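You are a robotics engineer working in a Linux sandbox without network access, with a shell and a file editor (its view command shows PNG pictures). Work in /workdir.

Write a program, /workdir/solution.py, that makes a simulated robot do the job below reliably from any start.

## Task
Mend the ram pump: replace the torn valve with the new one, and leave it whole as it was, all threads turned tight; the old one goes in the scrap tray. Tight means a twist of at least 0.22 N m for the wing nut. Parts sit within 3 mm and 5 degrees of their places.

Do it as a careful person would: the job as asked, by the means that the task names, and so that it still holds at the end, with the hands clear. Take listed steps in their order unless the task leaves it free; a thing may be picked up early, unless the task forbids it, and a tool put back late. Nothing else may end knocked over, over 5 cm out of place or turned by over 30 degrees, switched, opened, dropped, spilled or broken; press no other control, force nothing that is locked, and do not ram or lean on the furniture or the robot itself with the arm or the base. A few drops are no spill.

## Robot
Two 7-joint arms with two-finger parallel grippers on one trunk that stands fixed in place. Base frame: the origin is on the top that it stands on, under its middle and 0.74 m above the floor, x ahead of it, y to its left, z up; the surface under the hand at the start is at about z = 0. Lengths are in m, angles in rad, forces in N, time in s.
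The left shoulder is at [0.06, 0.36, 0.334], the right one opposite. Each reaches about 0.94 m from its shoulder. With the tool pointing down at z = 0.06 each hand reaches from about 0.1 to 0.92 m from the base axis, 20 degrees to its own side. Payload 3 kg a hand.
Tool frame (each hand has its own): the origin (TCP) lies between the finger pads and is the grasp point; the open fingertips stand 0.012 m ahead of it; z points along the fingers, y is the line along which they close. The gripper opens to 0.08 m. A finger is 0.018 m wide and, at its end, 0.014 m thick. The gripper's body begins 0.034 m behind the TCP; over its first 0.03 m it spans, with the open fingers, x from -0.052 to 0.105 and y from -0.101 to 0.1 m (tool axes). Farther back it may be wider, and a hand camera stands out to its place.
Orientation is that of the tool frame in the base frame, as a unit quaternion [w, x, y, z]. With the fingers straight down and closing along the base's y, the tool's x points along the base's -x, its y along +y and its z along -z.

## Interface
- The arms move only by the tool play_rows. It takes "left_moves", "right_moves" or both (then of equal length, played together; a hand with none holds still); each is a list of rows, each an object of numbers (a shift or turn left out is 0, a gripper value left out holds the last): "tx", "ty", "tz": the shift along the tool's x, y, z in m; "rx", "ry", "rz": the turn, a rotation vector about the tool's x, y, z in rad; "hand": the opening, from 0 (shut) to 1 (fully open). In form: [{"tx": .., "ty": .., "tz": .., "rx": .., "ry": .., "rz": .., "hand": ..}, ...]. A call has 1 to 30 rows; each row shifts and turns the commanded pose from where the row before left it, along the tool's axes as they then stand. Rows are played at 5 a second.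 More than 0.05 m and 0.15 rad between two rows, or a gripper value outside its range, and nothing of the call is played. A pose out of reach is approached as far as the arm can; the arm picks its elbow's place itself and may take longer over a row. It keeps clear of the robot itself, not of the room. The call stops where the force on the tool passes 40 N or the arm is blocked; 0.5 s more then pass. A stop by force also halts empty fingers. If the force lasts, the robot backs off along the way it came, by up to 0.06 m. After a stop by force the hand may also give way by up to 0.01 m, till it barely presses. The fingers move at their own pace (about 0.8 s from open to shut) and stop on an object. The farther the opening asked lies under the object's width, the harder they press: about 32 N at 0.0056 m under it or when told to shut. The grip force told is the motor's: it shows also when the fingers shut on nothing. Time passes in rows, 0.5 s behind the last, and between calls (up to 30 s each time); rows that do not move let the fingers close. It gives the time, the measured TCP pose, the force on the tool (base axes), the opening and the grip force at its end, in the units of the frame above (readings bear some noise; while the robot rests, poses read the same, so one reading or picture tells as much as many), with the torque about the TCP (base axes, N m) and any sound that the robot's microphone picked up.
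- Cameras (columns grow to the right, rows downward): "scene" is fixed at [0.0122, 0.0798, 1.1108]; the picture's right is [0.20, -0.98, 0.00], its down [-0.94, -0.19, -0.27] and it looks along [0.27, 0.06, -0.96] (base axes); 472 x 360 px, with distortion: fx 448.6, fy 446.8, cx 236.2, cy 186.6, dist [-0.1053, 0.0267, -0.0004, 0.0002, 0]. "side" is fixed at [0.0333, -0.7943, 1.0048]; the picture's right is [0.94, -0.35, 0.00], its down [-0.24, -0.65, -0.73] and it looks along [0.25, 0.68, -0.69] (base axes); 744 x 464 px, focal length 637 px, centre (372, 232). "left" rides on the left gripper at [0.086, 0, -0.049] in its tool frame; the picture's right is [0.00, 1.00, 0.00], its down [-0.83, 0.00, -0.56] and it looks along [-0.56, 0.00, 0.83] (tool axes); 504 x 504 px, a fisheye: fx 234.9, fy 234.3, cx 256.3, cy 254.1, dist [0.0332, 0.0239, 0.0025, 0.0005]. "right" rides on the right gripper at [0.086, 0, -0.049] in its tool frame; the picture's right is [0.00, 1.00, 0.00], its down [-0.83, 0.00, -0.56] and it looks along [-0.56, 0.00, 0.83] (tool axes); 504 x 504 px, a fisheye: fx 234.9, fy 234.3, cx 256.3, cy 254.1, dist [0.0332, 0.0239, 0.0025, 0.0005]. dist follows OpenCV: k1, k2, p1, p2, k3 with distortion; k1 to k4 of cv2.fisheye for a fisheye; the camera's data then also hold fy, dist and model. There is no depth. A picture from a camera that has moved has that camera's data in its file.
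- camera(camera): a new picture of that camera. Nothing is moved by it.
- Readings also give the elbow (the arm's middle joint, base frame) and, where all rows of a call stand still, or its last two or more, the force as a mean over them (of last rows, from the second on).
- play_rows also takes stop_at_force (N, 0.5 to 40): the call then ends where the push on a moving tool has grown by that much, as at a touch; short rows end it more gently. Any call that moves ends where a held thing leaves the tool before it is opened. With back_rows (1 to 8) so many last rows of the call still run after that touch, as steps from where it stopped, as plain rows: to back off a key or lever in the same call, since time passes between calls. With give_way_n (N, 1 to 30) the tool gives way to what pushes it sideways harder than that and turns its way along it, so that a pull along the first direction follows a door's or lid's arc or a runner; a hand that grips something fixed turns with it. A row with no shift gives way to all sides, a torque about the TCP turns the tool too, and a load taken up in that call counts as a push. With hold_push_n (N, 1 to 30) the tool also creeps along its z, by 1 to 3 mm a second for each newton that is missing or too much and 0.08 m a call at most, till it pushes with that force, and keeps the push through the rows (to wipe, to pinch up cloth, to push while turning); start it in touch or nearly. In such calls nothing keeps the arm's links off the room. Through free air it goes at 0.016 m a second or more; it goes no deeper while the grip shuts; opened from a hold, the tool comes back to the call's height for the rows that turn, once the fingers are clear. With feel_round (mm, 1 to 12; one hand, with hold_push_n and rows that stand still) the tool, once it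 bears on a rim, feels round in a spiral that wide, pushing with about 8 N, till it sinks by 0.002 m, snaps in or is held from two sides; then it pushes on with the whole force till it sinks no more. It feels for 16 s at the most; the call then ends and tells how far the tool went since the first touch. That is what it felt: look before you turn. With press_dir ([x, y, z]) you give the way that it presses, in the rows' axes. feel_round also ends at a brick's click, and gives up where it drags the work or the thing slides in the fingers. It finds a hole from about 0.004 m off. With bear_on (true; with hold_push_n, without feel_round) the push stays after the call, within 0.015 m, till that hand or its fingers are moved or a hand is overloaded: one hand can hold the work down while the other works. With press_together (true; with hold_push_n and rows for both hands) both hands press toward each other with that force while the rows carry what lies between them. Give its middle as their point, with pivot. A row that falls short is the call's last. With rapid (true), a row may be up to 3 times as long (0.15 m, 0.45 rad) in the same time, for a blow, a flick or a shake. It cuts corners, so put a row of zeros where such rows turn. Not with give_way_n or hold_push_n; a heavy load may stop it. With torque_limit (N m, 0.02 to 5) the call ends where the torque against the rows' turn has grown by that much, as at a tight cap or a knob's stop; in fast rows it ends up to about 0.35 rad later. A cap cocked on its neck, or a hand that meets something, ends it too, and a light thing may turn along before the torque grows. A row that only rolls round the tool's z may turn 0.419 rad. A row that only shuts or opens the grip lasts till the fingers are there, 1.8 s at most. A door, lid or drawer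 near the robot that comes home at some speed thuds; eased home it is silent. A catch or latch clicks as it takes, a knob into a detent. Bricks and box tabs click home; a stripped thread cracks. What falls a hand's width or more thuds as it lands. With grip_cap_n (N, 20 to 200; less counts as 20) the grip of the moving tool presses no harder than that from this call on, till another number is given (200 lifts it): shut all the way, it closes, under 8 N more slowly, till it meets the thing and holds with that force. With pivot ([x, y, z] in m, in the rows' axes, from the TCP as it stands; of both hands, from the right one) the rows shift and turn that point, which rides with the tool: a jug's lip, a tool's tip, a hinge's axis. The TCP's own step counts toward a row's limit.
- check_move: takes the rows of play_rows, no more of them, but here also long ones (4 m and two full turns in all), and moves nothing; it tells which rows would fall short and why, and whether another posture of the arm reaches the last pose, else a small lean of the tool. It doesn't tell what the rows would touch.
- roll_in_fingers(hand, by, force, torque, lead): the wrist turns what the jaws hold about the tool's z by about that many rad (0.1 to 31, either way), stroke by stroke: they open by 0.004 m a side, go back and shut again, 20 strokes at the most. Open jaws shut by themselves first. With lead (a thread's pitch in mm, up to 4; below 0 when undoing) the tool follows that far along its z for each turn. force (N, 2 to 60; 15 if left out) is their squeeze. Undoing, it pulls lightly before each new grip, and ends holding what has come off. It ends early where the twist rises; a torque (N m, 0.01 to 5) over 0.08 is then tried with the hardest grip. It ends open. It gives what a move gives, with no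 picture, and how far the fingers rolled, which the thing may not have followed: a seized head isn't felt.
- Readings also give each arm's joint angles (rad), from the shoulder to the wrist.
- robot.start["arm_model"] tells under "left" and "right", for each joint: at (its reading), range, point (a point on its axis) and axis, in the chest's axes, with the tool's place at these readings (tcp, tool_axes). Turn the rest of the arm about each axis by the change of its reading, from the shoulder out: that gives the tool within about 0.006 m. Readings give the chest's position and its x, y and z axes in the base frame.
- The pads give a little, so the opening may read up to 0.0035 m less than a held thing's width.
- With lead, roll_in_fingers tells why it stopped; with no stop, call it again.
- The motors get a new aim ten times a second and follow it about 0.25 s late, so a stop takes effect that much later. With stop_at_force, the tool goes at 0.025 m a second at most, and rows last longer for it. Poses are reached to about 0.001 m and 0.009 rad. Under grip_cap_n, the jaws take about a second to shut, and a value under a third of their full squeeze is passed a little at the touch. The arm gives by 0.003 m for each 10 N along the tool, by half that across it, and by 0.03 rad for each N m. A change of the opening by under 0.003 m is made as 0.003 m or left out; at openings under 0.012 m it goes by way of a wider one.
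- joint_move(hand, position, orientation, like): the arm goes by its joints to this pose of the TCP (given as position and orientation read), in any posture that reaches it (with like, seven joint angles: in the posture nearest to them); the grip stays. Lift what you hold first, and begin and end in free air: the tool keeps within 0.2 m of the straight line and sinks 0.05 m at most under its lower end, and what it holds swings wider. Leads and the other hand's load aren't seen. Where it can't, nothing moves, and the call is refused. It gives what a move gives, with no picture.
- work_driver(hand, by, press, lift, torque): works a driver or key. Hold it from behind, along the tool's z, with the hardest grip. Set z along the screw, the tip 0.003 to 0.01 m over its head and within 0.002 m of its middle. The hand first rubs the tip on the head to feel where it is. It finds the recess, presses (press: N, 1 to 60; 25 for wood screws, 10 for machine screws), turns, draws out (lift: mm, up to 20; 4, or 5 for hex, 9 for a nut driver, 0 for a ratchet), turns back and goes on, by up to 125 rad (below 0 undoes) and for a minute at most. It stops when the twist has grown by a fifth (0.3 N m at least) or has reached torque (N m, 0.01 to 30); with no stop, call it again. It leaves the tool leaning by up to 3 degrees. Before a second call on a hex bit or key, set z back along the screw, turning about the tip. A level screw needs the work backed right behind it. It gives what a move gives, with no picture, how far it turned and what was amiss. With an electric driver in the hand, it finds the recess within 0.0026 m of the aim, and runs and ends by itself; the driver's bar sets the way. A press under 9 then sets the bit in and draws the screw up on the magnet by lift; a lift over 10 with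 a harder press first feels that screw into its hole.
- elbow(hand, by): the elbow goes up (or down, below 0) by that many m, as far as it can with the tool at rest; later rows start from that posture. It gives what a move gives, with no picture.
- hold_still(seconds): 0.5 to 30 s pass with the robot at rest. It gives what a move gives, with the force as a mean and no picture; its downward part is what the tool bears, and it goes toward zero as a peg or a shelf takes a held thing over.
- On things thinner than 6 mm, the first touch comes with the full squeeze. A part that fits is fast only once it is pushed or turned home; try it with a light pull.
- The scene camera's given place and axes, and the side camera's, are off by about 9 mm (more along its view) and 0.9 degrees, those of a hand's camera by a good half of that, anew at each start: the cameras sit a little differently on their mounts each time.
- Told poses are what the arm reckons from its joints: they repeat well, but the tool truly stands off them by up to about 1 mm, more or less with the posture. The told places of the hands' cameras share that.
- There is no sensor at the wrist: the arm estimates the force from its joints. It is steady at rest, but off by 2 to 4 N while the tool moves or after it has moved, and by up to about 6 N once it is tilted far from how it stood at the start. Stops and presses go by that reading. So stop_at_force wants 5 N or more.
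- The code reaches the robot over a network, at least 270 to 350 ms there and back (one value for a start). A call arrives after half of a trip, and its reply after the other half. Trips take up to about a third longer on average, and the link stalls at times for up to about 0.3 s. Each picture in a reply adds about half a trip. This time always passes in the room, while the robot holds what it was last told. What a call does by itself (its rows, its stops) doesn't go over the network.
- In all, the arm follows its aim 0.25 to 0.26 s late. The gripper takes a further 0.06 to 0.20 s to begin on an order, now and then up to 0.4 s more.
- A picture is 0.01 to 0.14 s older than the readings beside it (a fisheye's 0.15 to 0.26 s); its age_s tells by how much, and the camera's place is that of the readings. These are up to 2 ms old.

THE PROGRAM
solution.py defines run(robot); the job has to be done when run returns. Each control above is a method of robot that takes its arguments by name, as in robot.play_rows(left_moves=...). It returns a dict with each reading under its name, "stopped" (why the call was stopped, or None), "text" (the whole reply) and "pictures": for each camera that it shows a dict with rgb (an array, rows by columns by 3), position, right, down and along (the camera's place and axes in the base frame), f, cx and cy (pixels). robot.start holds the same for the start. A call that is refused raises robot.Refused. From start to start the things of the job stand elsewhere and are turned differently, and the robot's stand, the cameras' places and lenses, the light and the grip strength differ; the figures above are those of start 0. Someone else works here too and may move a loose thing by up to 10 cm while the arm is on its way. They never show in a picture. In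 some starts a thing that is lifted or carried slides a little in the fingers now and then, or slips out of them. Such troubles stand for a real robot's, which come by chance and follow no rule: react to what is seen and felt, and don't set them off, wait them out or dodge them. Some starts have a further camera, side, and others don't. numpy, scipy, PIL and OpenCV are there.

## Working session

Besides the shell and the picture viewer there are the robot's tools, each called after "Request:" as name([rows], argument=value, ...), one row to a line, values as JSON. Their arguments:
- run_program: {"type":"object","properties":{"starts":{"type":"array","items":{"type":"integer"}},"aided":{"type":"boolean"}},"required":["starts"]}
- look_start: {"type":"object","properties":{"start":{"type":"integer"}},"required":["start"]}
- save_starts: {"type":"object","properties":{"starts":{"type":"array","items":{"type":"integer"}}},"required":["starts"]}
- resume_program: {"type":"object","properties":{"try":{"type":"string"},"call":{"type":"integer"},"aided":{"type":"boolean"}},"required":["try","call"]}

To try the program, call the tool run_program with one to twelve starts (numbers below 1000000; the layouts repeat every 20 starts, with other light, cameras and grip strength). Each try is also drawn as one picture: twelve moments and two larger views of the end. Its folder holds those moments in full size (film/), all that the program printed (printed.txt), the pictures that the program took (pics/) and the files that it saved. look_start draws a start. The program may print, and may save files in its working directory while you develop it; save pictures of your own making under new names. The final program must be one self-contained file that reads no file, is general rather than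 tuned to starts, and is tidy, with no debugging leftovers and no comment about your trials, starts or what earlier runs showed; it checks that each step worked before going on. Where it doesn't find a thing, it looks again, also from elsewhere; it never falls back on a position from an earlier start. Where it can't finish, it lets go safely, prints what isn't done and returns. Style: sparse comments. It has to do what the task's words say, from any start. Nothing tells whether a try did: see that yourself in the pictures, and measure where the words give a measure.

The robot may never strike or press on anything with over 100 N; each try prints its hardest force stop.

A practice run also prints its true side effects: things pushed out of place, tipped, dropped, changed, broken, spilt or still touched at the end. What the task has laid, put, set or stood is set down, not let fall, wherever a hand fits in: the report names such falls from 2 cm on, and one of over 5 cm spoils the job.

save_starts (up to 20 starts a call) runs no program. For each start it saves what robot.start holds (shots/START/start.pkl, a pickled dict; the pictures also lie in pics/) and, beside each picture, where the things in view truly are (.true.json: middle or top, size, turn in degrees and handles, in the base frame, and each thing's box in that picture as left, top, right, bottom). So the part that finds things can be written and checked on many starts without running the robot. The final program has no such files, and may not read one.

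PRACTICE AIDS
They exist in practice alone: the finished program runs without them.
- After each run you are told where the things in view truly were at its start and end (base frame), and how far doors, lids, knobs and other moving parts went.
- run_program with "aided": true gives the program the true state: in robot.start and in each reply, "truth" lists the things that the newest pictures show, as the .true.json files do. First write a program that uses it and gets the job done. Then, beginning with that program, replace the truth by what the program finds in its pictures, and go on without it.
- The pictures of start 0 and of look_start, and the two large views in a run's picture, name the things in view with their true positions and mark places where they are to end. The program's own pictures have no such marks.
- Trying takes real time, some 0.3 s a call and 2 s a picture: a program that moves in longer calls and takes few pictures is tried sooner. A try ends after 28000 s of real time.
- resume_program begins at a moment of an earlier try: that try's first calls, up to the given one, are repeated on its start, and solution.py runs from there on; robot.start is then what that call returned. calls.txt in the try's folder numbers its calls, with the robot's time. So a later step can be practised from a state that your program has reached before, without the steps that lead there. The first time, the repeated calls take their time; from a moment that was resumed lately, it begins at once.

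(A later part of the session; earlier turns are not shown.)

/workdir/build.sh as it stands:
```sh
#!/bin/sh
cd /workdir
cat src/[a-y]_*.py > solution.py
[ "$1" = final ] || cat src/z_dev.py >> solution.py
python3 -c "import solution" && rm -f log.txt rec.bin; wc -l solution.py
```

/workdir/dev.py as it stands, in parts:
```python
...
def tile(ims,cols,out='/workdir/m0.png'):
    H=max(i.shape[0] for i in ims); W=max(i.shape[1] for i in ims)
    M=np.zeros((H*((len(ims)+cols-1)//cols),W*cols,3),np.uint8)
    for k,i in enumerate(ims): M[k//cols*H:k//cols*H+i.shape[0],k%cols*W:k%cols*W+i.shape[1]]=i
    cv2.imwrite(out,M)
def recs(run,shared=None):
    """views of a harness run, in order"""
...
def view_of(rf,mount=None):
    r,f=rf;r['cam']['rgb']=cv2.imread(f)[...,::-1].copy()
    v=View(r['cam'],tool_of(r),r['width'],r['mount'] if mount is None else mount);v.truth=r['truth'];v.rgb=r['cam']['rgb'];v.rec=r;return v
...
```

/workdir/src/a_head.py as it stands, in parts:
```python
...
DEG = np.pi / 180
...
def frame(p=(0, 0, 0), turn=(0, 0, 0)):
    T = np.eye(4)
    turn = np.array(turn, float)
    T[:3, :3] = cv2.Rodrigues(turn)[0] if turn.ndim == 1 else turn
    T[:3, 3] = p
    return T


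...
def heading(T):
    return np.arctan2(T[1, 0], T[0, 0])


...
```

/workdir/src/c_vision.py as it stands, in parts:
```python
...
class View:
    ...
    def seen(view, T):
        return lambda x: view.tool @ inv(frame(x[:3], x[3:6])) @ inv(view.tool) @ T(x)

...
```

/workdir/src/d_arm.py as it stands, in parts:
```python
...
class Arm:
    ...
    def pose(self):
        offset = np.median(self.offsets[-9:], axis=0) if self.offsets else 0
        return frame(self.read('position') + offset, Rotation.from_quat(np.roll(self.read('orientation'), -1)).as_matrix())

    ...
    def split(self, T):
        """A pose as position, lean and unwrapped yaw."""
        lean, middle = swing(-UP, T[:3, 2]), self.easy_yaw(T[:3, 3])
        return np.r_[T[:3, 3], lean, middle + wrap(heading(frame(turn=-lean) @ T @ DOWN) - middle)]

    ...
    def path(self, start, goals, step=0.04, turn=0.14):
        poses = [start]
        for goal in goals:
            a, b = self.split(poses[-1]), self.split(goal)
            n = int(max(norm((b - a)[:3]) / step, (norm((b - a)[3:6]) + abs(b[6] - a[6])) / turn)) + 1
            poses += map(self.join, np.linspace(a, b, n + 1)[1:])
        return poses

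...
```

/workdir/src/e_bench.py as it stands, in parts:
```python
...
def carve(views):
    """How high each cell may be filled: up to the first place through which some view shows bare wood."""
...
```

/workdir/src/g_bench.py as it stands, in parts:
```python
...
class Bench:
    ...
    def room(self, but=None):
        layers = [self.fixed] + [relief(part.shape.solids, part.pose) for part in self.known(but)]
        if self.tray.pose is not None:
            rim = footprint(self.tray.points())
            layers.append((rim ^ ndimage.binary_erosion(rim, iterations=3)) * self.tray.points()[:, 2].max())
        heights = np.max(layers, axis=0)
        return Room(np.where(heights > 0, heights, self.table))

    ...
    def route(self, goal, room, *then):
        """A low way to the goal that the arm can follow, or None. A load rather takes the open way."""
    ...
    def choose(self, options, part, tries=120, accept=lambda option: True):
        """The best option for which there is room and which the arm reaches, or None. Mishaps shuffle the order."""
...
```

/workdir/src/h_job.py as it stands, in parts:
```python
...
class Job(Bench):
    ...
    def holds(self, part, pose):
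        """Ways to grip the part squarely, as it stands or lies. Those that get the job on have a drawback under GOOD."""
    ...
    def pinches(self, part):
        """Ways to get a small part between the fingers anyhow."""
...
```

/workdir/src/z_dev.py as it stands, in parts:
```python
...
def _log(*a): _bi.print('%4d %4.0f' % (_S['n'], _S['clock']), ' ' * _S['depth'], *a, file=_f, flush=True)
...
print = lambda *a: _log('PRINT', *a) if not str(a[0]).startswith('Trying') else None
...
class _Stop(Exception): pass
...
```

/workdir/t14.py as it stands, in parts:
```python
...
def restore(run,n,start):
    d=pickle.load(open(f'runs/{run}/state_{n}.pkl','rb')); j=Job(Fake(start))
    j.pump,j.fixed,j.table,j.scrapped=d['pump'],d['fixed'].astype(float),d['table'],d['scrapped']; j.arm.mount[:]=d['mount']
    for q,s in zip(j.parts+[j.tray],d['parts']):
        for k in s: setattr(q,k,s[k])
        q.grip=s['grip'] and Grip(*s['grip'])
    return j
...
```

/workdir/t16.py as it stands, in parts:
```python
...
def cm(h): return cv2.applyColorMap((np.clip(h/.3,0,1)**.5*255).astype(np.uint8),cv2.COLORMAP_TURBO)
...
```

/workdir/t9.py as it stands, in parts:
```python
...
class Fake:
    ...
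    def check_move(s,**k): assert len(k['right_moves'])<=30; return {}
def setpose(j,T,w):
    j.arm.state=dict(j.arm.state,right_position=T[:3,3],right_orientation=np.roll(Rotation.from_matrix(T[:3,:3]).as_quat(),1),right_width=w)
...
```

```bash
cd /workdir && cat src/a_head.py src/d_arm.py src/e_bench.py src/f_parts.py
```

```text
"""Mends the ram pump: nuts, yoke and dome off, valve changed, everything back on and tight."""
import contextlib
import itertools
from collections import namedtuple

import cv2
import numpy as np
from numpy.linalg import inv, norm
from scipy import ndimage
from scipy.sparse import csr_matrix
from scipy.sparse.csgraph import dijkstra
from scipy.spatial import ConvexHull, cKDTree
from scipy.spatial.transform import Rotation

MM = 0.001
DEG = np.pi / 180
UP = np.array([0.0, 0.0, 1.0])


class Trouble(Exception):
    """A step did not work out."""


class Stuck(Exception):
    """The job cannot be finished."""


# ---------------------------------------------------------------- geometry

def frame(p=(0, 0, 0), turn=(0, 0, 0)):
    T = np.eye(4)
    turn = np.array(turn, float)
    T[:3, :3] = cv2.Rodrigues(turn)[0] if turn.ndim == 1 else turn
    T[:3, 3] = p
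    return T


def spin(angle):
    return frame(turn=(0, 0, angle))


def shifted(T, by):
    return frame(by) @ T


def apply(T, P):
    return np.asarray(P, float) @ T[:3, :3].T + T[:3, 3]


def rotvec(R):
    return Rotation.from_matrix(R[:3, :3]).as_rotvec()


def wrap(angle, period=2 * np.pi):
    return (angle + period / 2) % period - period / 2


def swing(a, b):
    """The least turn from direction a to direction b."""
    axis = np.cross(a, b)
    return axis / max(norm(axis), 1e-9) * np.arctan2(norm(axis), a @ b)


def heading(T):
    return np.arctan2(T[1, 0], T[0, 0])


def tilt(T):
    return np.arccos(np.clip(T[2, 2], -1, 1))


def apart(a, b):
    return norm((np.asarray(a) - b)[..., :2], axis=-1)


def foot(points):
    return np.r_[(points[:, :2].min(0) + points[:, :2].max(0)) / 2, points[:, 2].min()]


DOWN = frame(turn=(0, np.pi, 0))


def tool_at(p, yaw, lean=0.0):
    """Fingers down; a positive lean about the closing line raises the camera's side."""
    return frame(p, (0, 0, yaw)) @ DOWN @ frame(turn=(0, lean, 0))


# ---------------------------------------------------------------- the arm

FULL_OPENING = 0.08
NEUTRAL = dict(position=[0.38, -0.15, 0.46], orientation=[0, 0, 1, 0], like=[0.6, -0.4, 0, 2.1, 0, 1.4, 0.6])


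class Arm:
    def __init__(self, robot, side):
        self.robot, self.side, self.state = robot, side, robot.start
        chest = frame(self.state['chest position'], np.array(self.state['chest axes']).T)
        self.shoulder = apply(chest, self.state['arm_model'][side]['point'][1])
        self.mount = MOUNT.copy()
        self.levers, self.offsets = np.eye(3, 7, 3), []

    def read(self, name):
        return np.array(self.state[f'{self.side}_{name}'])

    @property
    def pose(self):
        offset = np.median(self.offsets[-9:], axis=0) if self.offsets else 0
        return frame(self.read('position') + offset, Rotation.from_quat(np.roll(self.read('orientation'), -1)).as_matrix())

    @property
    def width(self):
        return float(self.read('width'))

    def easy_yaw(self, p):
        """The yaw at which the last joint is in the middle of its range."""
        return np.arctan2(p[1] - self.shoulder[1], p[0] - self.shoulder[0]) + 45 * DEG

    def split(self, T):
        """A pose as position, lean and unwrapped yaw."""
        lean, middle = swing(-UP, T[:3, 2]), self.easy_yaw(T[:3, 3])
        return np.r_[T[:3, 3], lean, middle + wrap(heading(frame(turn=-lean) @ T @ DOWN) - middle)]

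    @staticmethod
    def join(x):
        return frame(x[:3], x[3:6]) @ spin(x[6]) @ DOWN

    def path(self, start, goals, step=0.04, turn=0.14):
        poses = [start]
        for goal in goals:
            a, b = self.split(poses[-1]), self.split(goal)
            n = int(max(norm((b - a)[:3]) / step, (norm((b - a)[3:6]) + abs(b[6] - a[6])) / turn)) + 1
            poses += map(self.join, np.linspace(a, b, n + 1)[1:])
        return poses

    @staticmethod
    def rows(poses):
        steps = [inv(a) @ b for a, b in zip(poses, poses[1:])]
        return [dict(zip(('tx', 'ty', 'tz', 'rx', 'ry', 'rz'), map(float, np.r_[d[:3, 3], rotvec(d)]))) for d in steps]

    def play(self, rows, **options):
        """Returns why the rows were stopped, or None."""
        for k in range(0, len(rows), 30):
            self.state = self.robot.play_rows(**{f'{self.side}_moves': rows[k:k + 30]}, **options)
            if self.state['stopped']:
                return self.state['stopped']
        return None

    def must(self, rows, **options):
        stopped = self.play(rows, **options)
        if stopped:
            raise Trouble(f'a move was stopped: {stopped}')

    def reaches(self, *goals):
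        rows = self.rows(self.path(self.pose, goals[:-3:1 + len(goals) // 22] + goals[-3:], 0.4, 1))
        return f'{self.side} hand would fall short' not in self.robot.check_move(**{f'{self.side}_moves': rows[:30]})

    def miss(self, goal):
        error = inv(self.pose) @ goal
        return max(norm(error[:3, 3]), 0.05 * norm(rotvec(error)))

    def move(self, *goals, step=0.04, within=3 * MM):
        poses = self.path(self.pose, goals, step)
        for stretch in (poses[k:k + 31] for k in range(0, len(poses) - 1, 30)):
            self.must(self.rows(stretch))
            if self.miss(stretch[-1]) > 0.015:
                raise Trouble('the arm fell short of its way')
        for _ in range(3):
            if self.miss(goals[-1]) < within:
                break
            self.must(self.rows(self.path(self.pose, goals[-1:], step)))
        if self.miss(goals[-1]) > 5 * MM:
            raise Trouble('a pose was not reached')

    def touch(self, goal, force=6, step=4 * MM):
        """Goes toward the goal until it meets something; tells whether it did."""
        return bool(self.play(self.rows(self.path(self.pose, [goal], step)), stop_at_force=force))

    def rise(self, height, step=0.01):
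        self.move(shifted(self.pose, height * UP), step=step)

    def back_off(self, distance):
        self.move(self.pose @ frame((0, 0, -distance)), step=0.02)

    @property
    def wound_up(self):
        """The shoulder's first and third joints can drift against each other toward their ends."""
        first, _, third = self.read('joint angles')[:3]
        return abs(first) > 2.0 or abs(third) > 1.2

    def go_neutral(self):
        with contextlib.suppress(self.robot.Refused):
            self.state = self.robot.joint_move(hand=self.side, **NEUTRAL)

    def grip(self, opening):
        self.play([dict(hand=float(min(opening / FULL_OPENING, 1)))])

    def outline(self, T, opening):
        return apply(T, finger_points(opening)), apply(T, PALM), wrist_points(T, self.shoulder)

    def look(self):
        """The camera's told place is steadier than the hand's, so the hand's pose is reckoned from it."""
        self.must([{}])
        picture = self.robot.camera(camera=self.side)['pictures'][self.side]
        place, axes = np.array(picture['position']), np.array([picture[k] for k in ('right', 'down', 'along')]).T
        turn = Rotation.from_matrix(axes @ MOUNT[:3, :3].T).as_matrix()
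        self.levers = np.vstack([self.levers, np.c_[turn, np.eye(3), place - self.read('position')]])
        lever = np.linalg.lstsq(self.levers[:, :6], self.levers[:, 6], rcond=None)[0][:3]
        tool = frame(place - turn @ lever, turn)
        self.offsets.append(tool[:3, 3] - self.read('position'))
        return View(picture, tool, self.width, self.mount)


WRIST = 0.052
PALM = np.vstack([box(np.linspace(-22, 22, 6), np.linspace(-101, 101, 24), [-34]),
                  box((-32, 32), np.linspace(-101, 101, 24), (-55, -75, -100)),
                  box(np.linspace(30, 106, 10), np.linspace(-18, 18, 5), (-34, -75)),
                  box((-52, -42), np.linspace(-18, 18, 5), (-50, -70, -90))]
                 + [ring(48, z) for z in (-110, -135, -160, -190)]) * MM


def finger_points(opening):
    a = opening / MM / 2
    return np.vstack([box(xs, [s * (a + y) for s in (1, -1) for y in ys], zs) for xs, ys, zs in
                      (((-9, 0, 9), (0, 7, 14), (12, 3, -6)), ((-11, 0, 11), (10, 19, 27), [-20]))]) * MM


def wrist_points(T, shoulder):
    """The middles of balls that cover the wrist, for elbows that lie roughly over the line to the shoulder."""
    along = T[:3, 2]
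    top = T[:3, 3] - 0.207 * along
    angles = np.arctan2(*(shoulder - top)[1::-1]) + np.array([-25, 0, 25]) * DEG
    forearm = np.c_[np.cos(angles), np.sin(angles), np.zeros(3)]
    out = forearm - np.outer(forearm @ along, along)
    out /= norm(out, axis=1, keepdims=True)
    across = np.cross(along, out)
    return top + np.vstack([0.088 * out + s * across for s in np.linspace(-0.07, 0.07, 7)]
                           + [0.044 * out, 0.088 * out + 0.07 * (forearm + UP)])


# ---------------------------------------------------------------- maps of the bench

CELL = 0.003
CELLS = box(np.arange(280) * CELL, np.arange(-190, 200) * CELL, [0]).reshape(280, 390, 3)
NODES = CELLS[::5, ::5].reshape(-1, 3)
LINKS = cKDTree(NODES).query_pairs(12 * CELL, output_type='ndarray').T


def cell(P):
    index = np.clip(np.rint((P - CELLS[0, 0])[..., :2] / CELL), 0, np.array(CELLS.shape[:2]) - 1).astype(int)
    return index[..., 0], index[..., 1]


def distance(mask):
    return ndimage.distance_transform_edt(~mask) * CELL


def footprint(points):
    mask = np.zeros(CELLS.shape[:2], np.uint8)
    cv2.fillConvexPoly(mask, cv2.convexHull(np.stack(cell(points)[::-1], 1).astype(np.int32)), 1)
    return mask > 0


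def relief(solids, T):
    return np.max([footprint(P) * P[:, 2].max() for P in (apply(T, corners * MM) for corners in solids)], axis=0)


def carve(views):
    """How high each cell may be filled: up to the first place through which some view shows bare wood."""
    P = CELLS[::2, ::2, None] + np.arange(0.006, 0.28, 0.012)[:, None] * UP
    solid = np.ones(P.shape[:3], bool)
    for view in views:
        labels = ndimage.label(cv2.erode(view.tints['wood'], np.ones((7, 7))))[0]
        wide = (labels > 0) & (np.bincount(labels.ravel())[labels] > 1000)
        wood = cv2.dilate(wide.astype(np.float32), np.ones((5, 5)))
        solid[solid] = sample(wood * view.open, view.project(P[solid])) < 0.5
    heights = ndimage.grey_closing(ndimage.grey_opening(np.cumprod(solid, 2).sum(2) * 0.012, 3), 5)
    return np.kron(heights, np.ones((2, 2)))


def patches(votes, radius):
    """The middles of the patches of about this radius, the clearest first."""
    near, far = (ndimage.gaussian_filter(votes ** 2, k * radius / CELL) for k in (0.55, 1.3))
    score = near - far
    peaks = (score == ndimage.maximum_filter(score, int(2 * radius / CELL))) & (score > 0.02)
    return CELLS[peaks][np.argsort(-score[peaks])]


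class Room:
    """The free space over a map of heights."""

    def __init__(self, heights):
        self.heights, self.tops = heights.astype(np.float32), {}

    def lack(self, P, margin):
        """How far the points must rise to be above everything within this margin of them."""
        n = 2 * round(margin / CELL) + 1
        if n not in self.tops:
            self.tops[n] = cv2.dilate(self.heights, cv2.getStructuringElement(cv2.MORPH_ELLIPSE, (n, n)))
        return (self.tops[n][cell(P)] - P[..., 2]).max()

    def hand_lack(self, outline, margin):
        fingers, palm, wrist = outline
        return max(self.lack(fingers, margin / 2), self.lack(palm, margin) + margin / 2,
                   self.lack(wrist, WRIST + margin) + WRIST + margin / 2)

    def ways(self, start, avoid):
        """For each node the cost of the most open way from the start, and the node before it."""
        crowding = (weight * ndimage.gaussian_filter(1.0 * mask, reach / CELL) for weight, mask, reach in
                    ((20, self.heights > 0.006, 0.03), (30, self.heights > 0.05, 0.06), (100, avoid, 0.01)))
        toll = 1 + sum(crowding)[cell(NODES)]
        a, b = LINKS
        graph = csr_matrix((apart(NODES[a], NODES[b]) * (toll[a] + toll[b]) / 2, (a, b)), (len(NODES),) * 2)
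        return dijkstra(graph, False, apart(NODES, start).argmin(), True)

    def way(self, start, goal, avoid):
        before, nodes = self.ways(goal, avoid)[1], [apart(NODES, start).argmin()]
        while before[nodes[-1]] >= 0:
            nodes.append(before[nodes[-1]])
        spots = NODES[nodes]
        return spots + np.linspace(start - spots[0], goal - spots[-1], len(spots))


# ---------------------------------------------------------------- the loose things

Grip = namedtuple('Grip', 'height span opening')
Option = namedtuple('Option', 'pose grip drawback')
LOST, HELD, ASTRAY, PARKED, PERCHED, SEATED = 'lost', 'held', 'astray', 'parked', 'perched', 'seated'


class Part:
    """In mm: patch, the height and radius of its tint; grips, standing and lying; slides, other places for the fingers;
    lead, how far it slides onto its place. In degrees: rests, the pitch and roll at which it may lie; topple, the tilt
    from which it still falls on its foot; across, the hand's yaw to it, None if it is round."""

    def __init__(self, name, shape, tint, patch, grips=(), slides=(), lead=0, rests=(), topple=180, across=None, soft=False):
        self.name, self.shape, self.tint, self.across, self.soft = name, shape, tint, across, soft
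        self.patch, self.lead, self.slides = np.array(patch) * MM, lead * MM, np.array([(0, 0, 0), *slides]) * MM
        self.rests, self.topple = np.array(rests) * DEG, topple * DEG
        self.grips = [Grip(*np.array(grip) * MM) for grip in grips]
        self.radius = norm(shape.points[:, :2], axis=1).max()
        self.small = self.radius < 0.03
        self.pose = self.home = self.grip = self.held = self.last_hold = self.last_place = None
        self.state, self.straight = LOST, False
        self.mishaps = self.misses = self.fittings = self.tries = 0

    @property
    def on_pump(self):
        return self.state in (PERCHED, SEATED)

    def points(self, T=None):
        return apply(self.pose if T is None else T, self.shape.points)

    def resting(self, p):
        """Every way in which it may stand or lie on the place p."""
        poses = []
        for pitch, roll in [(0, 0), *self.rests]:
            T = frame(turn=(0, pitch, 0)) @ spin(roll)
            T = shifted(T, -foot(self.points(T))) if pitch else T
            period = 360 if abs(np.sin(pitch)) > 0.01 else 1 if self.across is None else 180
            poses += [frame(p, yaw * DEG * UP) @ T for yaw in range(0, period, 15 if self.small else 6)]
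        return poses

    def lose(self, place=None):
        self.state, self.pose, self.held, self.last_place = LOST, None, None, place


def wing_nut():
    return Part('wing nut', NUT, 'brass', (10, 18), [(15, 39.4, 56)], lead=3, topple=35, across=90,
                rests=[(91, 90), (91, 72), (91, 108), (124, 90), (52, 37), (52, 143), (180, 0)])


def valve(name, tint, soft):
    return Part(name, VALVE, tint, (6, 24), [(19.5, 15.2, 36), (2, 36, 54)], lead=25, topple=55,
                rests=[(120, 0), (180, 0)], soft=soft)
```

```bash
cd /workdir && cat t14.py t20.py t33.py t9.py sm.py; cat src/z_dev.py
```

```text
from t9 import *
def restore(run,n,start):
    d=pickle.load(open(f'runs/{run}/state_{n}.pkl','rb')); j=Job(Fake(start))
    j.pump,j.fixed,j.table,j.scrapped=d['pump'],d['fixed'].astype(float),d['table'],d['scrapped']; j.arm.mount[:]=d['mount']
    for q,s in zip(j.parts+[j.tray],d['parts']):
        for k in s: setattr(q,k,s[k])
        q.grip=s['grip'] and Grip(*s['grip'])
    return j
if __name__=='__main__':
    j=restore('020_start3',206,3); v=view_of([r for r in recs('020_start3') if r[0]['n']==206][0]); setpose(j,v.tool,v.width)
    print(j.arm.split(v.tool)*np.r_[1e3,1e3,1e3,[1/DEG]*4])
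    for T in j.route(tool_at((.6447,-.1502,.0445),30*DEG),j.room())[:16]: print(j.arm.split(T)[[0,1,2,6]]*[1e3,1e3,1e3,1/DEG],end=' ')
from t16 import *
j=restore('026_start130',480,10); R=recs('026_start130'); v=view_of([r for r in R if r[0]['n']==480][0]); setpose(j,v.tool,v.width)
print(j.arm.split(v.tool)*np.r_[1e3,1e3,1e3,[1/DEG]*4], j.arm.shoulder)
part=j.fresh; seen=[]
def acc(o): seen.append(o); return False
j.choose([o for o in j.holds(part,part.pose)],part,60,acc)
for o in seen: print(j.arm.split(o.pose)*np.r_[1e3,1e3,1e3,[1/DEG]*4],o.drawback)
tile([cm(j.room().heights)[::-1,::-1]],1)
from t14 import *
j=restore('035_start143',513,3); arm=j.arm; part=j.fresh
L=[l for l in open('runs/036_start143/log.txt') if l.count(' X')>5][:7]
res=[]
for lean,l in zip(LEANS,L):
    marks=l.split()[3:]
    for yaw,m in zip(YAWS,marks):
        if m=='-': continue
        T=tips_at(np.r_[part.pose[:2,3],.008],yaw,lean)
        outline=[P-np.array([0,0.015,0.04,0.1])[:,None,None]*T[:3,2] for P in arm.outline(T,.036)]
        res.append((m[0],round(lean/DEG),round(yaw/DEG),*(round(apart(P,j.idle.shoulder).min()*1e3) for P in outline[1:]),*(round(apart(P,(0.02,-0.03,0)).min()*1e3) for P in outline[1:])))
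print(j.idle.shoulder*1e3)
for r in sorted(res,key=lambda r:-r[3])[:75]: print(r,end=' ')
from dev import *
np.set_printoptions(precision=0,suppress=True,linewidth=220)
class Fake:
    def __init__(s,n): s.start=pickle.load(open(f'shots/{n}/start.pkl','rb'))
    def check_move(s,**k): assert len(k['right_moves'])<=30; return {}
def setpose(j,T,w):
    j.arm.state=dict(j.arm.state,right_position=T[:3,3],right_orientation=np.roll(Rotation.from_matrix(T[:3,:3]).as_quat(),1),right_width=w)
def job(run,n):
    R=recs(run); k=[i for i,r in enumerate(R) if 'take_stock' not in r[0]['stack']][0]; m=R[k][0]['mount']; V=[view_of(r,m) for r in R[:k]]
    j=Job(Fake(n)); p=R[k][0]['pump']; sc=[match(V[:9],CASTING,T,[(PUMP,T)],blur=1)[0] for T in (p,p@spin(np.pi))]
    p=(p,p@spin(np.pi))[int(np.argmax(sc))]; print(run,np.round(np.array(sc)*100),round(heading(p)/DEG),end=' ')
    j.find_pump=lambda:(setattr(j,'pump',p),V[:9])[1]
    def hunt(part,views):
        part.pose=R[k][0]['tray'] if part is j.tray else R[k][0]['parts'][5][1]; part.state=ASTRAY
        import itertools as it
        print('rank',[i for i,q in enumerate(it.islice(j.leads(part,views),2)) if apart(q,part.pose[:3,3])<.02] if 0 else '',end='')
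        return V[9:] if part is j.tray else []
    j.hunt=hunt; j.take_stock(); return j
if __name__=='__main__':
  ims=[]
  for n in (1,2,3,4,6,9,10,11):
    j=job('019_start%d'%n,n); ways=[]; t0=time.time()
    for part in (*j.nuts[::-1],j.yoke,j.dome,j.torn):
        part.grip=part.grips[0]; T=tool_at(apply(part.pose,part.grip.height*UP),j.pump_yaw(part)); part.held=inv(T)@part.pose; part.state=HELD
        setpose(j,shifted(T,(part.lead+.012+(.0075 if part in j.nuts else 0))*UP),part.grip.span)
        if part is j.torn: opts=[Option(T,part.grip,4*abs(x)) for x in (0,-.025,.025) for T in j.stances(part,apply(j.tray.pose,(x,0,.004)))]
        else: opts=[Option(T,part.grip,6*tilt(T@part.held)+c) for pl,c in j.parking(part,T[:3,3]) for T in j.stances(part,pl)]
        g=j.choose(opts,part).pose; r=j.route(shifted(g,.03*UP),j.room()); ways.append(np.array([T[:3,3] for T in r]))
        print(round(norm(j.arm.split(g)[3:6])/DEG),'z%d'%(ways[-1][:,2].max()*1e3),end=', ')
        part.pose=g@part.held;part.held=None;part.state=PARKED
    o=j.choose([*j.holds(j.fresh),*j.pinches(j.fresh)],j.fresh); print('fresh',o and round(o.drawback,1),'%.0fs'%(time.time()-t0))
    im=cv2.applyColorMap((np.clip(j.room().heights/.3,0,1)**.5*255).astype(np.uint8),cv2.COLORMAP_TURBO)
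    for w in ways: cv2.polylines(im,[np.stack(cell(w)[::-1],1).astype(np.int32)],False,(255,255,255))
    ims.append(im[::-1,::-1])
  tile(ims,4)
import sys,glob,re
run=sys.argv[1]; pat=sys.argv[2] if len(sys.argv)>2 else r'!!|INJECTED|END|STOPPED|Error|hunt .*(astray|perched|seated)'
for d in sorted(glob.glob(f'runs/{run}_start*'),key=lambda d:int(d.split('start')[1])):
    L=open(d+'/log.txt').read().split('\n'); print('==',d.split('_')[1],open(d+'/printed.txt').read().strip().split('\n')[-1][:100])
    for l in L:
        if re.search(pat,l) and 'injected' not in l and not (re.search(r'hunt (\(|None)',l) and int(l.split()[0])<75 and len(sys.argv)<3):
            l=re.sub(r'stopped in row \d+ \(right hand\): |; the commanded pose is now the measured one|a move was stopped: |\(the readings are from.*?\|','',l); print(re.sub(' +',' ',l)[:170])


# ======================= development harness (never shipped) =======================
import pickle as _pk, time as _tm, traceback as _tb, builtins as _bi, os as _os, json as _js
_f = open('log.txt', 'w'); _rec = open('rec.bin', 'wb'); _S = dict(n=0, depth=0, truth={}, clock=0, job=None, pics=0, step=0, q=0, trouble=0)
_CFG = _js.load(open('/workdir/cfg.json')) if _os.path.exists('/workdir/cfg.json') else {}
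np.set_printoptions(precision=1, suppress=True, linewidth=250)
def _log(*a): _bi.print('%4d %4.0f' % (_S['n'], _S['clock']), ' ' * _S['depth'], *a, file=_f, flush=True)
def _p(T): return 'None' if T is None else '(%.1f %.1f %.1f y%.0f t%.1f)' % (*(T[:3, 3] * 1e3), heading(T) / DEG, tilt(T) / DEG)
def _h(T): return 'held(%.1f %.1f %.1f lean %.1f %.1f)' % (*(T[:3, 3] * 1e3), np.arctan2(T[0, 2], -T[2, 2]) / DEG, np.arcsin(T[1, 2]) / DEG)
_NAMES = {'wing nut': 'wing nut', 'yoke': 'yoke bar', 'air dome': 'air dome', 'torn valve': 'torn', 'new valve': 'new valve', 'scrap tray': 'scrap tray'}
def _true(part, T):
    c = [t for t in _S.get('now') or [] if _NAMES[part.name] in t['name'] and 'centre' in t]
    if not c or T is None: return ''
    mid = apply(T, (0, 0, part.shape.points[:, 2].max() / 2)); t = min(c, key=lambda t: norm(mid - t['centre']))
    return 'TRUE-est %s tilt %s/%.0f' % ((np.array(t['centre']) - mid) * 1e3, t.get('tilt'), tilt(T) / DEG)
print = lambda *a: _log('PRINT', *a) if not str(a[0]).startswith('Trying') else None
def _tool_of(r):
    p = r['cam']; R = Rotation.from_matrix(np.array([p[k] for k in ('right', 'down', 'along')]).T @ MOUNT[:3, :3].T).as_matrix()
    return frame(p['position'] - R @ (r['lever'] if r.get('lever') is not None else MOUNT[:3, 3]), R)
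class _Stop(Exception): pass
class _Proxy:
    def __init__(s, r): s.r = r; s.start = r.start; s.Refused = r.Refused
    def __getattr__(s, name):
        def call(**k):
            _S['n'] += 1; r = getattr(s.r, name)(**k); _S['clock'] = r.get('clock', _S['clock'])
            if name == 'camera':
                _S['now'] = r.get('truth'); p = dict(r['pictures'][k['camera']]); p.pop('rgb'); j = _S['job']
                _pk.dump(dict(lever=np.linalg.lstsq(j.arm.levers[:, :6], j.arm.levers[:, 6], rcond=None)[0][:3] if len(j.arm.levers) > 3 else None, n=_S['n'], cam=p, truth=r.get('truth'), width=j.arm.width, mount=j.arm.mount.copy(), pump=j.pump, tray=j.tray.pose,
                              parts=[(q.name, q.pose, q.held, q.state) for q in j.parts], stack=[f.name for f in _tb.extract_stack()][-9:]), _rec); _rec.flush()
                for t in r.get('truth') or []:
                    if t['name'] in ('tin oiler', 'leaflet', 'scrap tray', 'new valve'):
                        c = np.array(t.get('centre', t.get('top'))); o = _S['truth'].get(t['name']); _S['truth'][t['name']] = c
                        if o is not None and norm(o - c) > 0.004 and (t['name'] != 'new valve' or j.fresh.held is None and j.fresh.last_hold is None): _log('!! MOVED', t['name'], o * 1e3, c * 1e3)
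            elif name == 'joint_move': _log('!! UNWIND', (np.array(r['right_joint angles']) * 100).astype(int), r['stopped'])
            elif name == 'play_rows':
                extra = [l for l in r['text'].split('\n') if l and not l.startswith(('left', 'right', 'chest', 'clock', 'truth'))]
                o = {a: b for a, b in k.items() if 'moves' not in a}
                extra = [e for e in extra if not e.startswith('stops so far')]
                if r['stopped'] or o or any('sound' in e or 'hear' in e or 'short' in e for e in extra):
                    _log('.', o, 'z%.1f' % (r['right_position'][2] * 1e3), 'F', r['right_force'], 'Mz', r['right_moment'][2], 'w', r['right_width'], ' | '.join(extra).replace('(right hand): the force on the tool changed by as much as was asked', 'TOUCH').split('; the commanded')[0][:200])
            return r
        return call
def _wrap(name, show=None, enter=False):
    f = getattr(Job, name, None)
    if f is None: return
    def g(self, *a, **k):
        part = a[0] if a and isinstance(a[0], Part) else None
        if enter: _log('>', name, part.name if part else ''); _S['depth'] += 1
        try: r = f(self, *a, **k)
        except Trouble as e:
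            if not getattr(e, 'seen', 0):
                _log('!! TROUBLE in', name, ':', str(e)[:130], '| q%.2f tool' % _S['q'], _p(self.arm.pose), 'w', self.arm.width, (self.arm.read('joint angles') * 100).astype(int)); e.seen = 1; _S['trouble'] += 1
                if _S['trouble'] > _CFG.get('troubles', 6): raise _Stop()
            raise
        finally: _S['depth'] -= enter
        if show and (name != 'choose' or r): _log(name, show(self, part, r))
        return r
    setattr(Job, name, g)
for _n in ('take_off', 'pick_up', 'fit', 'discard', 'recover', 'screw', 'tighten', 'drag'): _wrap(_n, None, True)
_wrap('park', lambda j, p, r: _p(p.pose), True)
_wrap('hunt', lambda j, p, r: '%s %s %s' % (_p(p.pose), p.state, _true(p, p.pose)), True)
_wrap('locate', lambda j, p, r: '%s q%.2f at %s %s' % (r is not None, _S['q'], _p(_S['T']), _true(p, _S['T'])))
_wrap('seen_on_pump', lambda j, p, r: '%s q%.2f' % (r, _S['q']))
_wrap('confirm', lambda j, p, r: '%s q%.2f %s' % (p.name, _S['q'], _true(p, p.pose)))
_wrap('find_pump', lambda j, p, r: '%s mount %s fingers %.2f' % (_p(j.pump), (j.arm.mount - MOUNT)[:3, 3] * 1e3, np.mean([_match([v], finger_lines(v.width), v.tool, None)[0] for v in r])))
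_wrap('choose', lambda j, p, r: (r or '') and '%s open %.0f db %.1f' % (j.arm.split(r.pose) * np.r_[1e3, 1e3, 1e3, [1 / DEG] * 4], r.grip.opening * 1e3, r.drawback))
_wrap('check_hold', lambda j, p, r: '%s q%.2f alt %.2f %s %s w%.1f %s' % (_h(p.held), _S['m'], _S['q'], _h(inv(j.arm.pose) @ _S['T']), 'ok' if p.straight else 'CROOKED', j.arm.width * 1e3, _true(p, j.arm.pose @ p.held)))
_wrap('close_on', lambda j, p, r: 'w%.1f g%.0f F%s' % (j.arm.width * 1e3, j.arm.read('grip_force'), j.arm.read('force')))
_wrap('see_nut', lambda j, p, r: 'h%.2f y%.1f q%.2f %s' % (r * 1e3, heading(p.pose) / DEG, _S['q'], _true(p, p.pose)))
_wrap('is_free', lambda j, p, r: '%s F%s' % (r, j.arm.read('force')))
_wrap('wrench', lambda j, p, r: '%s y%.1f h%.2f' % (r, heading(p.pose) / DEG, (p.pose - p.home)[2, 3] * 1e3))
_wrap('lower_home', lambda j, p, r: 'off home %s F%s' % (((j.arm.pose @ p.held)[:3, 3] - p.home[:3, 3]) * 1e3, j.arm.read('force')))
_search, _match = search, match
def search(*a, **k):
    m = _S.get('m'); r = _search(*a, **k); _S['T'], _S['q'] = r; _S['m'] = m; return r
def match(*a, **k):
    r = _match(*a, **k); _S['m'] = r[0]; return r
_init, _advance, _stock, _travel = Job.__init__, Job.advance, Job.take_stock, Job.travel
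_KEYS = ('pose', 'home', 'held', 'last_hold', 'last_place', 'state', 'straight', 'mishaps')
def _new(self, robot):
    _init(self, robot); _S['job'] = self
    _S['rng'] = np.random.default_rng([_CFG.get('seed', 0), int(robot.start['pictures']['scene']['rgb'].sum())] if 'state' not in _CFG else _CFG.get('seed', 0))
def _adv(self):
    _S['step'] += 1
    if _S['step'] > _CFG.get('last', 999): raise _Stop()
    _log('J', (self.arm.read('joint angles') * 100).astype(int))
    if self.stocked: _pk.dump(dict(pump=self.pump, fixed=self.fixed.astype(np.float16), table=self.table, mount=self.arm.mount, offsets=self.arm.offsets, levers=self.arm.levers, scrapped=self.scrapped, tight=self.tight,
                  parts=[{k: getattr(q, k) for k in _KEYS} | {'grip': q.grip and tuple(q.grip)} for q in self.parts + [self.tray]]), open('state_%d.pkl' % _S['n'], 'wb'))
    return _advance(self)
def _st(self):
    if 'state' not in _CFG: return _stock(self)
    self.stocked = True; d = _pk.load(open(_CFG['state'], 'rb')); _S['n'] = int(_CFG['state'].split('_')[-1][:-4])
    self.pump, self.fixed, self.table, self.arm.offsets, self.scrapped, self.tight = d['pump'], d['fixed'].astype(float), d['table'], d['offsets'], d['scrapped'], d['tight']; self.arm.mount[:] = d['mount']
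    self.arm.levers = d.get('levers', np.vstack([np.eye(3, 7, 3), 99 * np.c_[np.eye(3, 6), MOUNT[:3, 3]]]))
    for q, s in zip(self.parts + [self.tray], d['parts']):
        for k in _KEYS: setattr(q, k, s[k])
        q.grip = s['grip'] and (q.grips[0] if s['grip'] == tuple(q.grips[0]) else Grip(*s['grip']))
    import glob
    base = _CFG.get('base', _os.path.dirname(_CFG['state'])); f = open(base + '/rec.bin', 'rb'); self.first_views = []
    for name in sorted(p for p in glob.glob(base + '/pics/*_right.png') if '/000' not in p)[:4]:
        r = _pk.load(f); self.first_views.append(View(dict(r['cam'], rgb=cv2.imread(name)[..., ::-1].copy()), _tool_of(r), r['width'], self.arm.mount))
    if 'then' in _CFG: exec(open(_CFG['then']).read(), dict(globals(), self=self))
def _tv(self, goal, within=2 * MM):
    part = self.load
    if part and apart(self.arm.pose[:3, 3], goal[:3, 3]) > 0.12 and (self.off_pump(self.arm.pose[:3, 3]) == 0 or self.off_pump(goal[:3, 3]) == 0):
        key = (self.parts.index(part), self.scrapped)
        if key not in _S.setdefault('dropped', set()) and part.name in _CFG.get('which', part.name) and _S['rng'].random() < _CFG.get('drop', 0):
            poses = self.route(goal, self.room()) or [goal]; poses = self.arm.path(self.arm.pose, poses, 0.02)[1:]
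            ok = [k for k, T in enumerate(poses) if _CFG.get('near', [0, 1])[0] <= apart(T[:3, 3], self.pump[:3, 3]) <= _CFG.get('near', [0, 1])[1]] or [len(poses) // 2]
            k = ok[_S['rng'].integers(len(ok))]; rows = self.arm.rows([self.arm.pose] + poses[:k + 3]); rows[max(k - 2, 0)]['hand'] = min(1, (self.arm.width + 0.012) / 0.08)
            _S['dropped'].add(key); self.arm.must(rows); self.arm.grip(0); _S['trouble'] -= 1
            _log('INJECTED drop', part.name, _p(poses[k])); raise Trouble('injected')
        _S['dropped'].add(key)
    _travel(self, goal, within)
Job.__init__, Job.advance, Job.take_stock, Job.travel = _new, _adv, _st, _tv
_run = run
def run(robot):
    t0 = _tm.process_time()
    try: _run(_Proxy(robot))
    except _Stop: _log('STOPPED by harness')
    except Exception: _log(_tb.format_exc()); raise
    _log('END cpu %.0f' % (_tm.process_time() - t0))
```

```bash
cd /workdir && cat t16.py dev.py | head -70; tail -25 runs/040_start151/log.txt | cut -c1-220; ls runs/040_start151 runs/040_start154 | grep state | tr '\n' ' '
```

```text
from t14 import *
import sys
def stock(run,n=13):
    R=recs(run); V=[view_of(r,R[9][0]['mount']) for r in R[:n]]; j=Job(Fake(0)); j.pump=R[9][0]['pump']; j.table=j.pump[2,3]
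    T={t['name']:t for v in V for t in v.truth}
    return j,V,T
def cm(h): return cv2.applyColorMap((np.clip(h/.3,0,1)**.5*255).astype(np.uint8),cv2.COLORMAP_TURBO)
if __name__=='__main__':
  ims=[]
  for n in (0,6,10,11,9,4):
    j,V,T=stock('023_start%d'%n); j.chart(V[:9])
    for h in (carve(V[:9]),j.fixed):
        im=cm(h)
        for k in ('ram scrap','scrap tray','tin oiler','leaflet'):
            if k in T: cv2.drawMarker(im,tuple(int(c) for c in cell(pos(T[k]))[::-1]),(255,255,255),0,8)
        ims.append(im[::-1,::-1])
  tile(ims,4)
import glob,pickle,sys,time
src=''.join(open(f).read() for f in sorted(glob.glob('/workdir/src/[a-y]_*.py')))
exec(compile(src,'main','exec'))
np.set_printoptions(precision=2,suppress=True,linewidth=200)
def load(run,mount=None):
    mount=MOUNT.copy() if mount is None else mount;out={}
    for r in pickle.load(open(f'/workdir/runs/{run}/rec.pkl','rb')):
        r['cam']['rgb']=cv2.imdecode(r['png'],1); v=View(r['cam'],r['read']['right_width'],mount); v.truth=r['truth'];v.read=r['read'];v.rgb=r['cam']['rgb'];out[r['tag']]=v
    return out
def truths(V): return {t['name']:t for v in V.values() for t in v.truth}
def pos(t): return np.array(t.get('centre',t.get('top')))
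def draw(v,items,c,hw=(60,45),sc=3,gain=1.3):
    u=v.project(np.array(c,float)).astype(int);x,y=np.clip(u-hw,0,504-2*np.array(hw));w,h=2*hw[0],2*hw[1]
    im=cv2.resize(np.clip(v.rgb[y:y+h,x:x+w,::-1]*gain,0,255).astype(np.uint8),None,fx=sc,fy=sc,interpolation=cv2.INTER_CUBIC)
    for sh,T,bl in items:
        for p in (v.contour(sh,T,bl)[1]-[x,y]+0.5)*sc-0.5:
            if 0<=p[0]<im.shape[1]-1 and 0<=p[1]<im.shape[0]-1: im[int(p[1]):int(p[1])+1+(sc>2),int(p[0]):int(p[0])+1+(sc>2)]=(255,255,0)
    return im
def tile(ims,cols,out='/workdir/m0.png'):
    H=max(i.shape[0] for i in ims); W=max(i.shape[1] for i in ims)
    M=np.zeros((H*((len(ims)+cols-1)//cols),W*cols,3),np.uint8)
    for k,i in enumerate(ims): M[k//cols*H:k//cols*H+i.shape[0],k%cols*W:k%cols*W+i.shape[1]]=i
    cv2.imwrite(out,M)
def recs(run,shared=None):
    """views of a harness run, in order"""
    import os
    f=open(f'/workdir/runs/{run}/rec.bin','rb');R=[]
    while True:
        try:R.append(pickle.load(f))
        except EOFError:break
    files=[p for p in sorted(glob.glob(f'/workdir/runs/{run}/pics/*_right.png'),key=lambda p:int(os.path.basename(p).split('_')[0])) if not os.path.basename(p).startswith('000')]
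    files=files[-len(R):]
    return list(zip(R,files))
def view_of(rf,mount=None):
    r,f=rf;r['cam']['rgb']=cv2.imread(f)[...,::-1].copy()
    v=View(r['cam'],tool_of(r),r['width'],r['mount'] if mount is None else mount);v.truth=r['truth'];v.rgb=r['cam']['rgb'];v.rec=r;return v
def tool_of(r):
    p=r['cam']; R=Rotation.from_matrix(np.array([p[k] for k in ('right','down','along')]).T@MOUNT[:3,:3].T).as_matrix()
    return frame(p['position']-R@(r['lever'] if r.get('lever') is not None else MOUNT[:3,3]),R)
 405  570  J [ 73  -7  41 273   8  47 -75]
 405  570  > take_off torn valve
 412  582   . {'stop_at_force': 8} z89.7 F [-0.4, 0.3, 0.7] Mz 0.16 w 0.0357 
 414  585   close_on w14.0 g34 F[-0.9  0.2  0.9]
 417  588   check_hold held(-0.1 0.0 19.4 lean -0.1 0.3) q0.45 alt 0.47 held(-0.7 -0.1 19.3 lean 1.7 0.3) ok w15.0 TRUE-est [ 0.  -0.5 -0.8] tilt 0/0
 417  588  J [ 75  49  29 197 -21  70  21]
 417  588  > discard torn valve
 418  588   choose [118.5 104.2  23.6   0.    0.   -0.  180. ] open 36 db 0.0
 423  597   confirm scrap tray q0.77 TRUE-est [-0.3  1.6 -0.1] tilt 0/0
 427  600   confirm scrap tray q0.74 TRUE-est [-0.2  1.6 -0.1] tilt 0/0
 429  602   check_hold held(-0.2 -0.1 19.2 lean -0.0 0.3) q0.48 alt 0.49 held(-0.9 0.2 18.9 lean 2.1 0.3) ok w15.0 TRUE-est [ 0.8 -0.5 -0.5] tilt 0/0
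 430  606   . {'stop_at_force': 6} z26.8 F [0.3, -0.1, -0.1] Mz 0.22 w 0.015 
 431  608   . {'stop_at_force': 6} z23.8 F [-0.5, -0.5, 1.5] Mz 0.12 w 0.015 stopped in row 7 TOUCH
 451  630   locate True q0.58 at (118.5 104.6 4.6 y0 t0.5) TRUE-est [ 0.4  0.5 -0.5] tilt 0/1
 451  630  J [ 97  20  32 246 -14  48 140]
 451  630  > pick_up new valve
 463  630   > drag new valve
 469  630  PRINT Giving up: the hand cannot get at the new valve
 471  640  PRINT Not done: the new valve is astray, not in its place
 471  640  PRINT Not done: the air dome is parked, not in its place
 471  640  PRINT Not done: the yoke is parked, not in its place
 471  640  PRINT Not done: the wing nut is parked, not in its place
 471  640  PRINT Not done: the wing nut is parked, not in its place
 471  640  PRINT Not done: the wing nuts are not tightened
 471  640  END cpu 20
state_191.pkl state_203.pkl state_337.pkl state_349.pkl state_364.pkl state_376.pkl state_392.pkl state_405.pkl state_417.pkl state_451.pkl state_68.pkl state_202.pkl state_216.pkl state_339.pkl state_352.pkl state_366.pkl state_371.pkl state_425.pkl state_463.pkl state_553.pkl state_70.pkl 
```

```bash
cd /workdir && cat > t40.py <<'EOF'
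from t16 import *
j=restore('040_start151',451,11); R=recs('040_start151'); r=[r for r in R if r[0]['n']<=451][-1]; v=view_of(r); setpose(j,v.tool,v.width)
print([(t['name'],np.array(t.get('centre',t.get('top')))*1e3) for t in r[0]['truth']])
print([(p.name,p.state,p.pose[:3,3]*1e3) for p in j.parts])
a=cm(j.room().heights)[::-1,::-1]
j2=restore('040_start154',553,14)
print([(p.name,p.state,p.pose[:3,3]*1e3, heading(p.pose)/DEG) for p in j2.parts])
tile([a,cm(j2.room().heights)[::-1,::-1]],2)
EOF
python t40.py
```

```text
[('new valve', array([474., 162.,  11.])), ('air dome', array([224.,   0.,  62.])), ('yoke bar', array([ 646., -225.,    5.])), ('wing nut', array([ 376., -134.,   11.])), ('wing nut', array([361., -60.,  11.])), ('torn valve', array([119., 105.,  15.])), ('ram scrap', array([118., 106.,   4.])), ('scrap tray', array([118., 106.,  14.])), ('tin oiler', array([500., -30.,  88.]))]
[('torn valve', 'astray', array([119., 105.,   5.])), ('new valve', 'astray', array([473., 162.,   0.])), ('air dome', 'parked', array([224.,  -1.,   0.])), ('yoke', 'parked', array([ 645., -225.,    0.])), ('wing nut', 'parked', array([361., -60.,   0.])), ('wing nut', 'parked', array([ 375., -134.,    0.]))]
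[('torn valve', 'seated', array([320., 170.,  70.]), np.float64(-90.10309438467503)), ('new valve', 'astray', array([339., -36.,  -0.]), np.float64(0.06009763449535773)), ('air dome', 'seated', array([319., 170.,  70.]), np.float64(-89.96903605335025)), ('yoke', 'astray', array([394., 159.,  -0.]), np.float64(89.99617081856812)), ('wing nut', 'parked', array([ 601., -210.,   -0.]), np.float64(150.5320672318125)), ('wing nut', 'parked', array([ 301., -105.,   -0.]), np.float64(179.8256049368199))]
```

View /workdir/m0.png

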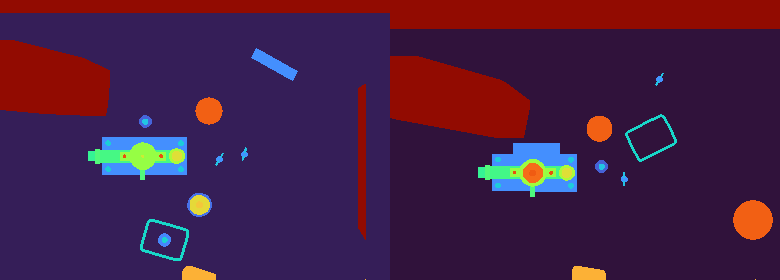

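```bash
cd /workdir && cat > t41.py <<'EOF'
from t16 import *
ims=[]
for run in ('040_start151','040_start154'):
    R=recs(run)
    V=[view_of(r,R[12][0]['mount']) for r in R[:17]]
    print([(t['name'],t.get('centre'),t.get('size'),t.get('turn')) for v in V[:4] for t in v.truth if t['name']=='leaflet'][:1])
    ims+= [cv2.resize(V[k].rgb[...,::-1],(400,400)) for k in (1,2,5)]
    ims.append(cm(carve(V))[::-1,::-1])
tile(ims,4)
EOF
python t41.py
```

```text
[]
[]
```

View /workdir/m0.png

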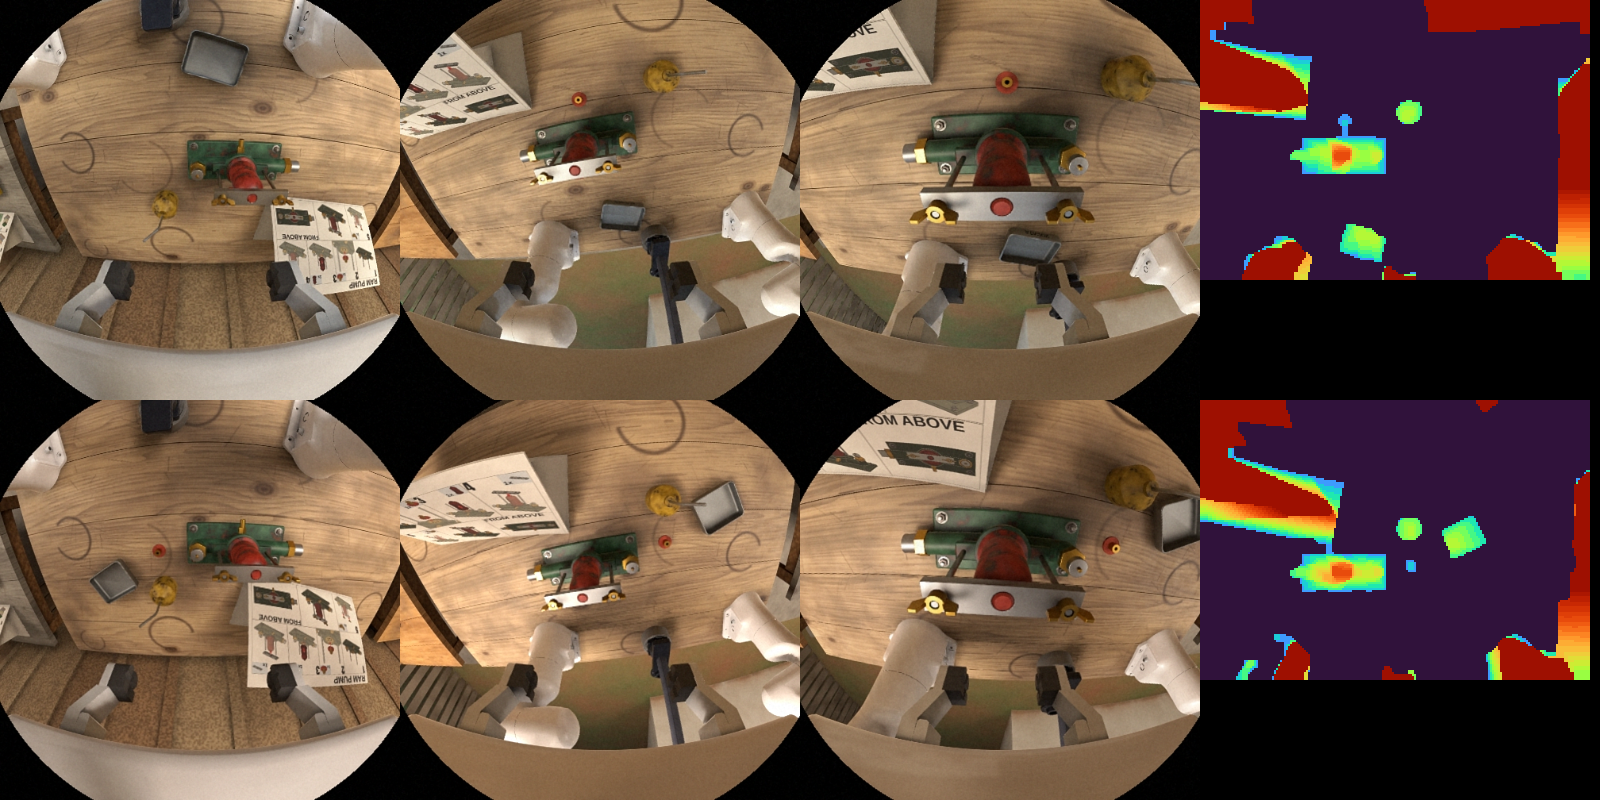

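```bash
cd /workdir && cat > then.py <<'EOF'
part=self.fresh; arm=self.arm; seen=[]
def acc(o): seen.append(o); return False
self.choose([*self.holds(part,part.pose),*self.pinches(part)],part,60,acc)
_log('here',arm.split(arm.pose)*np.r_[1e3,1e3,1e3,[1/DEG]*4])
rb=arm.robot; room=self.room(part)
for o in seen[:8]:
    _log('OPT',arm.split(o.pose)*np.r_[1e3,1e3,1e3,[1/DEG]*4],o.drawback)
def reaches(*goals):
    rows = arm.rows(arm.path(arm.pose, goals[:-3:1 + len(goals) // 22] + goals[-3:], 0.4, 1))
    r=rb.check_move(right_moves=rows[:30]); _log(len(rows),str({k:v for k,v in r.items() if k!='pictures' and k!='truth'})[:500])
    P=arm.pose
    _log([tuple(np.round(arm.split(g)[[0,1,2,6]]*[1e3,1e3,1e3,1/DEG]).astype(int).tolist()) for g in goals[:-3:1 + len(goals) // 22] + goals[-3:]])
    return False
arm.reaches=reaches
for o in seen[:2]: self.route(o.pose,room,o.pose@frame((0,0,-.1)))
raise _Stop()
EOF
echo '{"state":"/workdir/runs/040_start151/state_451.pkl","then":"/workdir/then.py","troubles":20,"last":120}' > cfg.json; ./build.sh
```

```text
1635 solution.py
```

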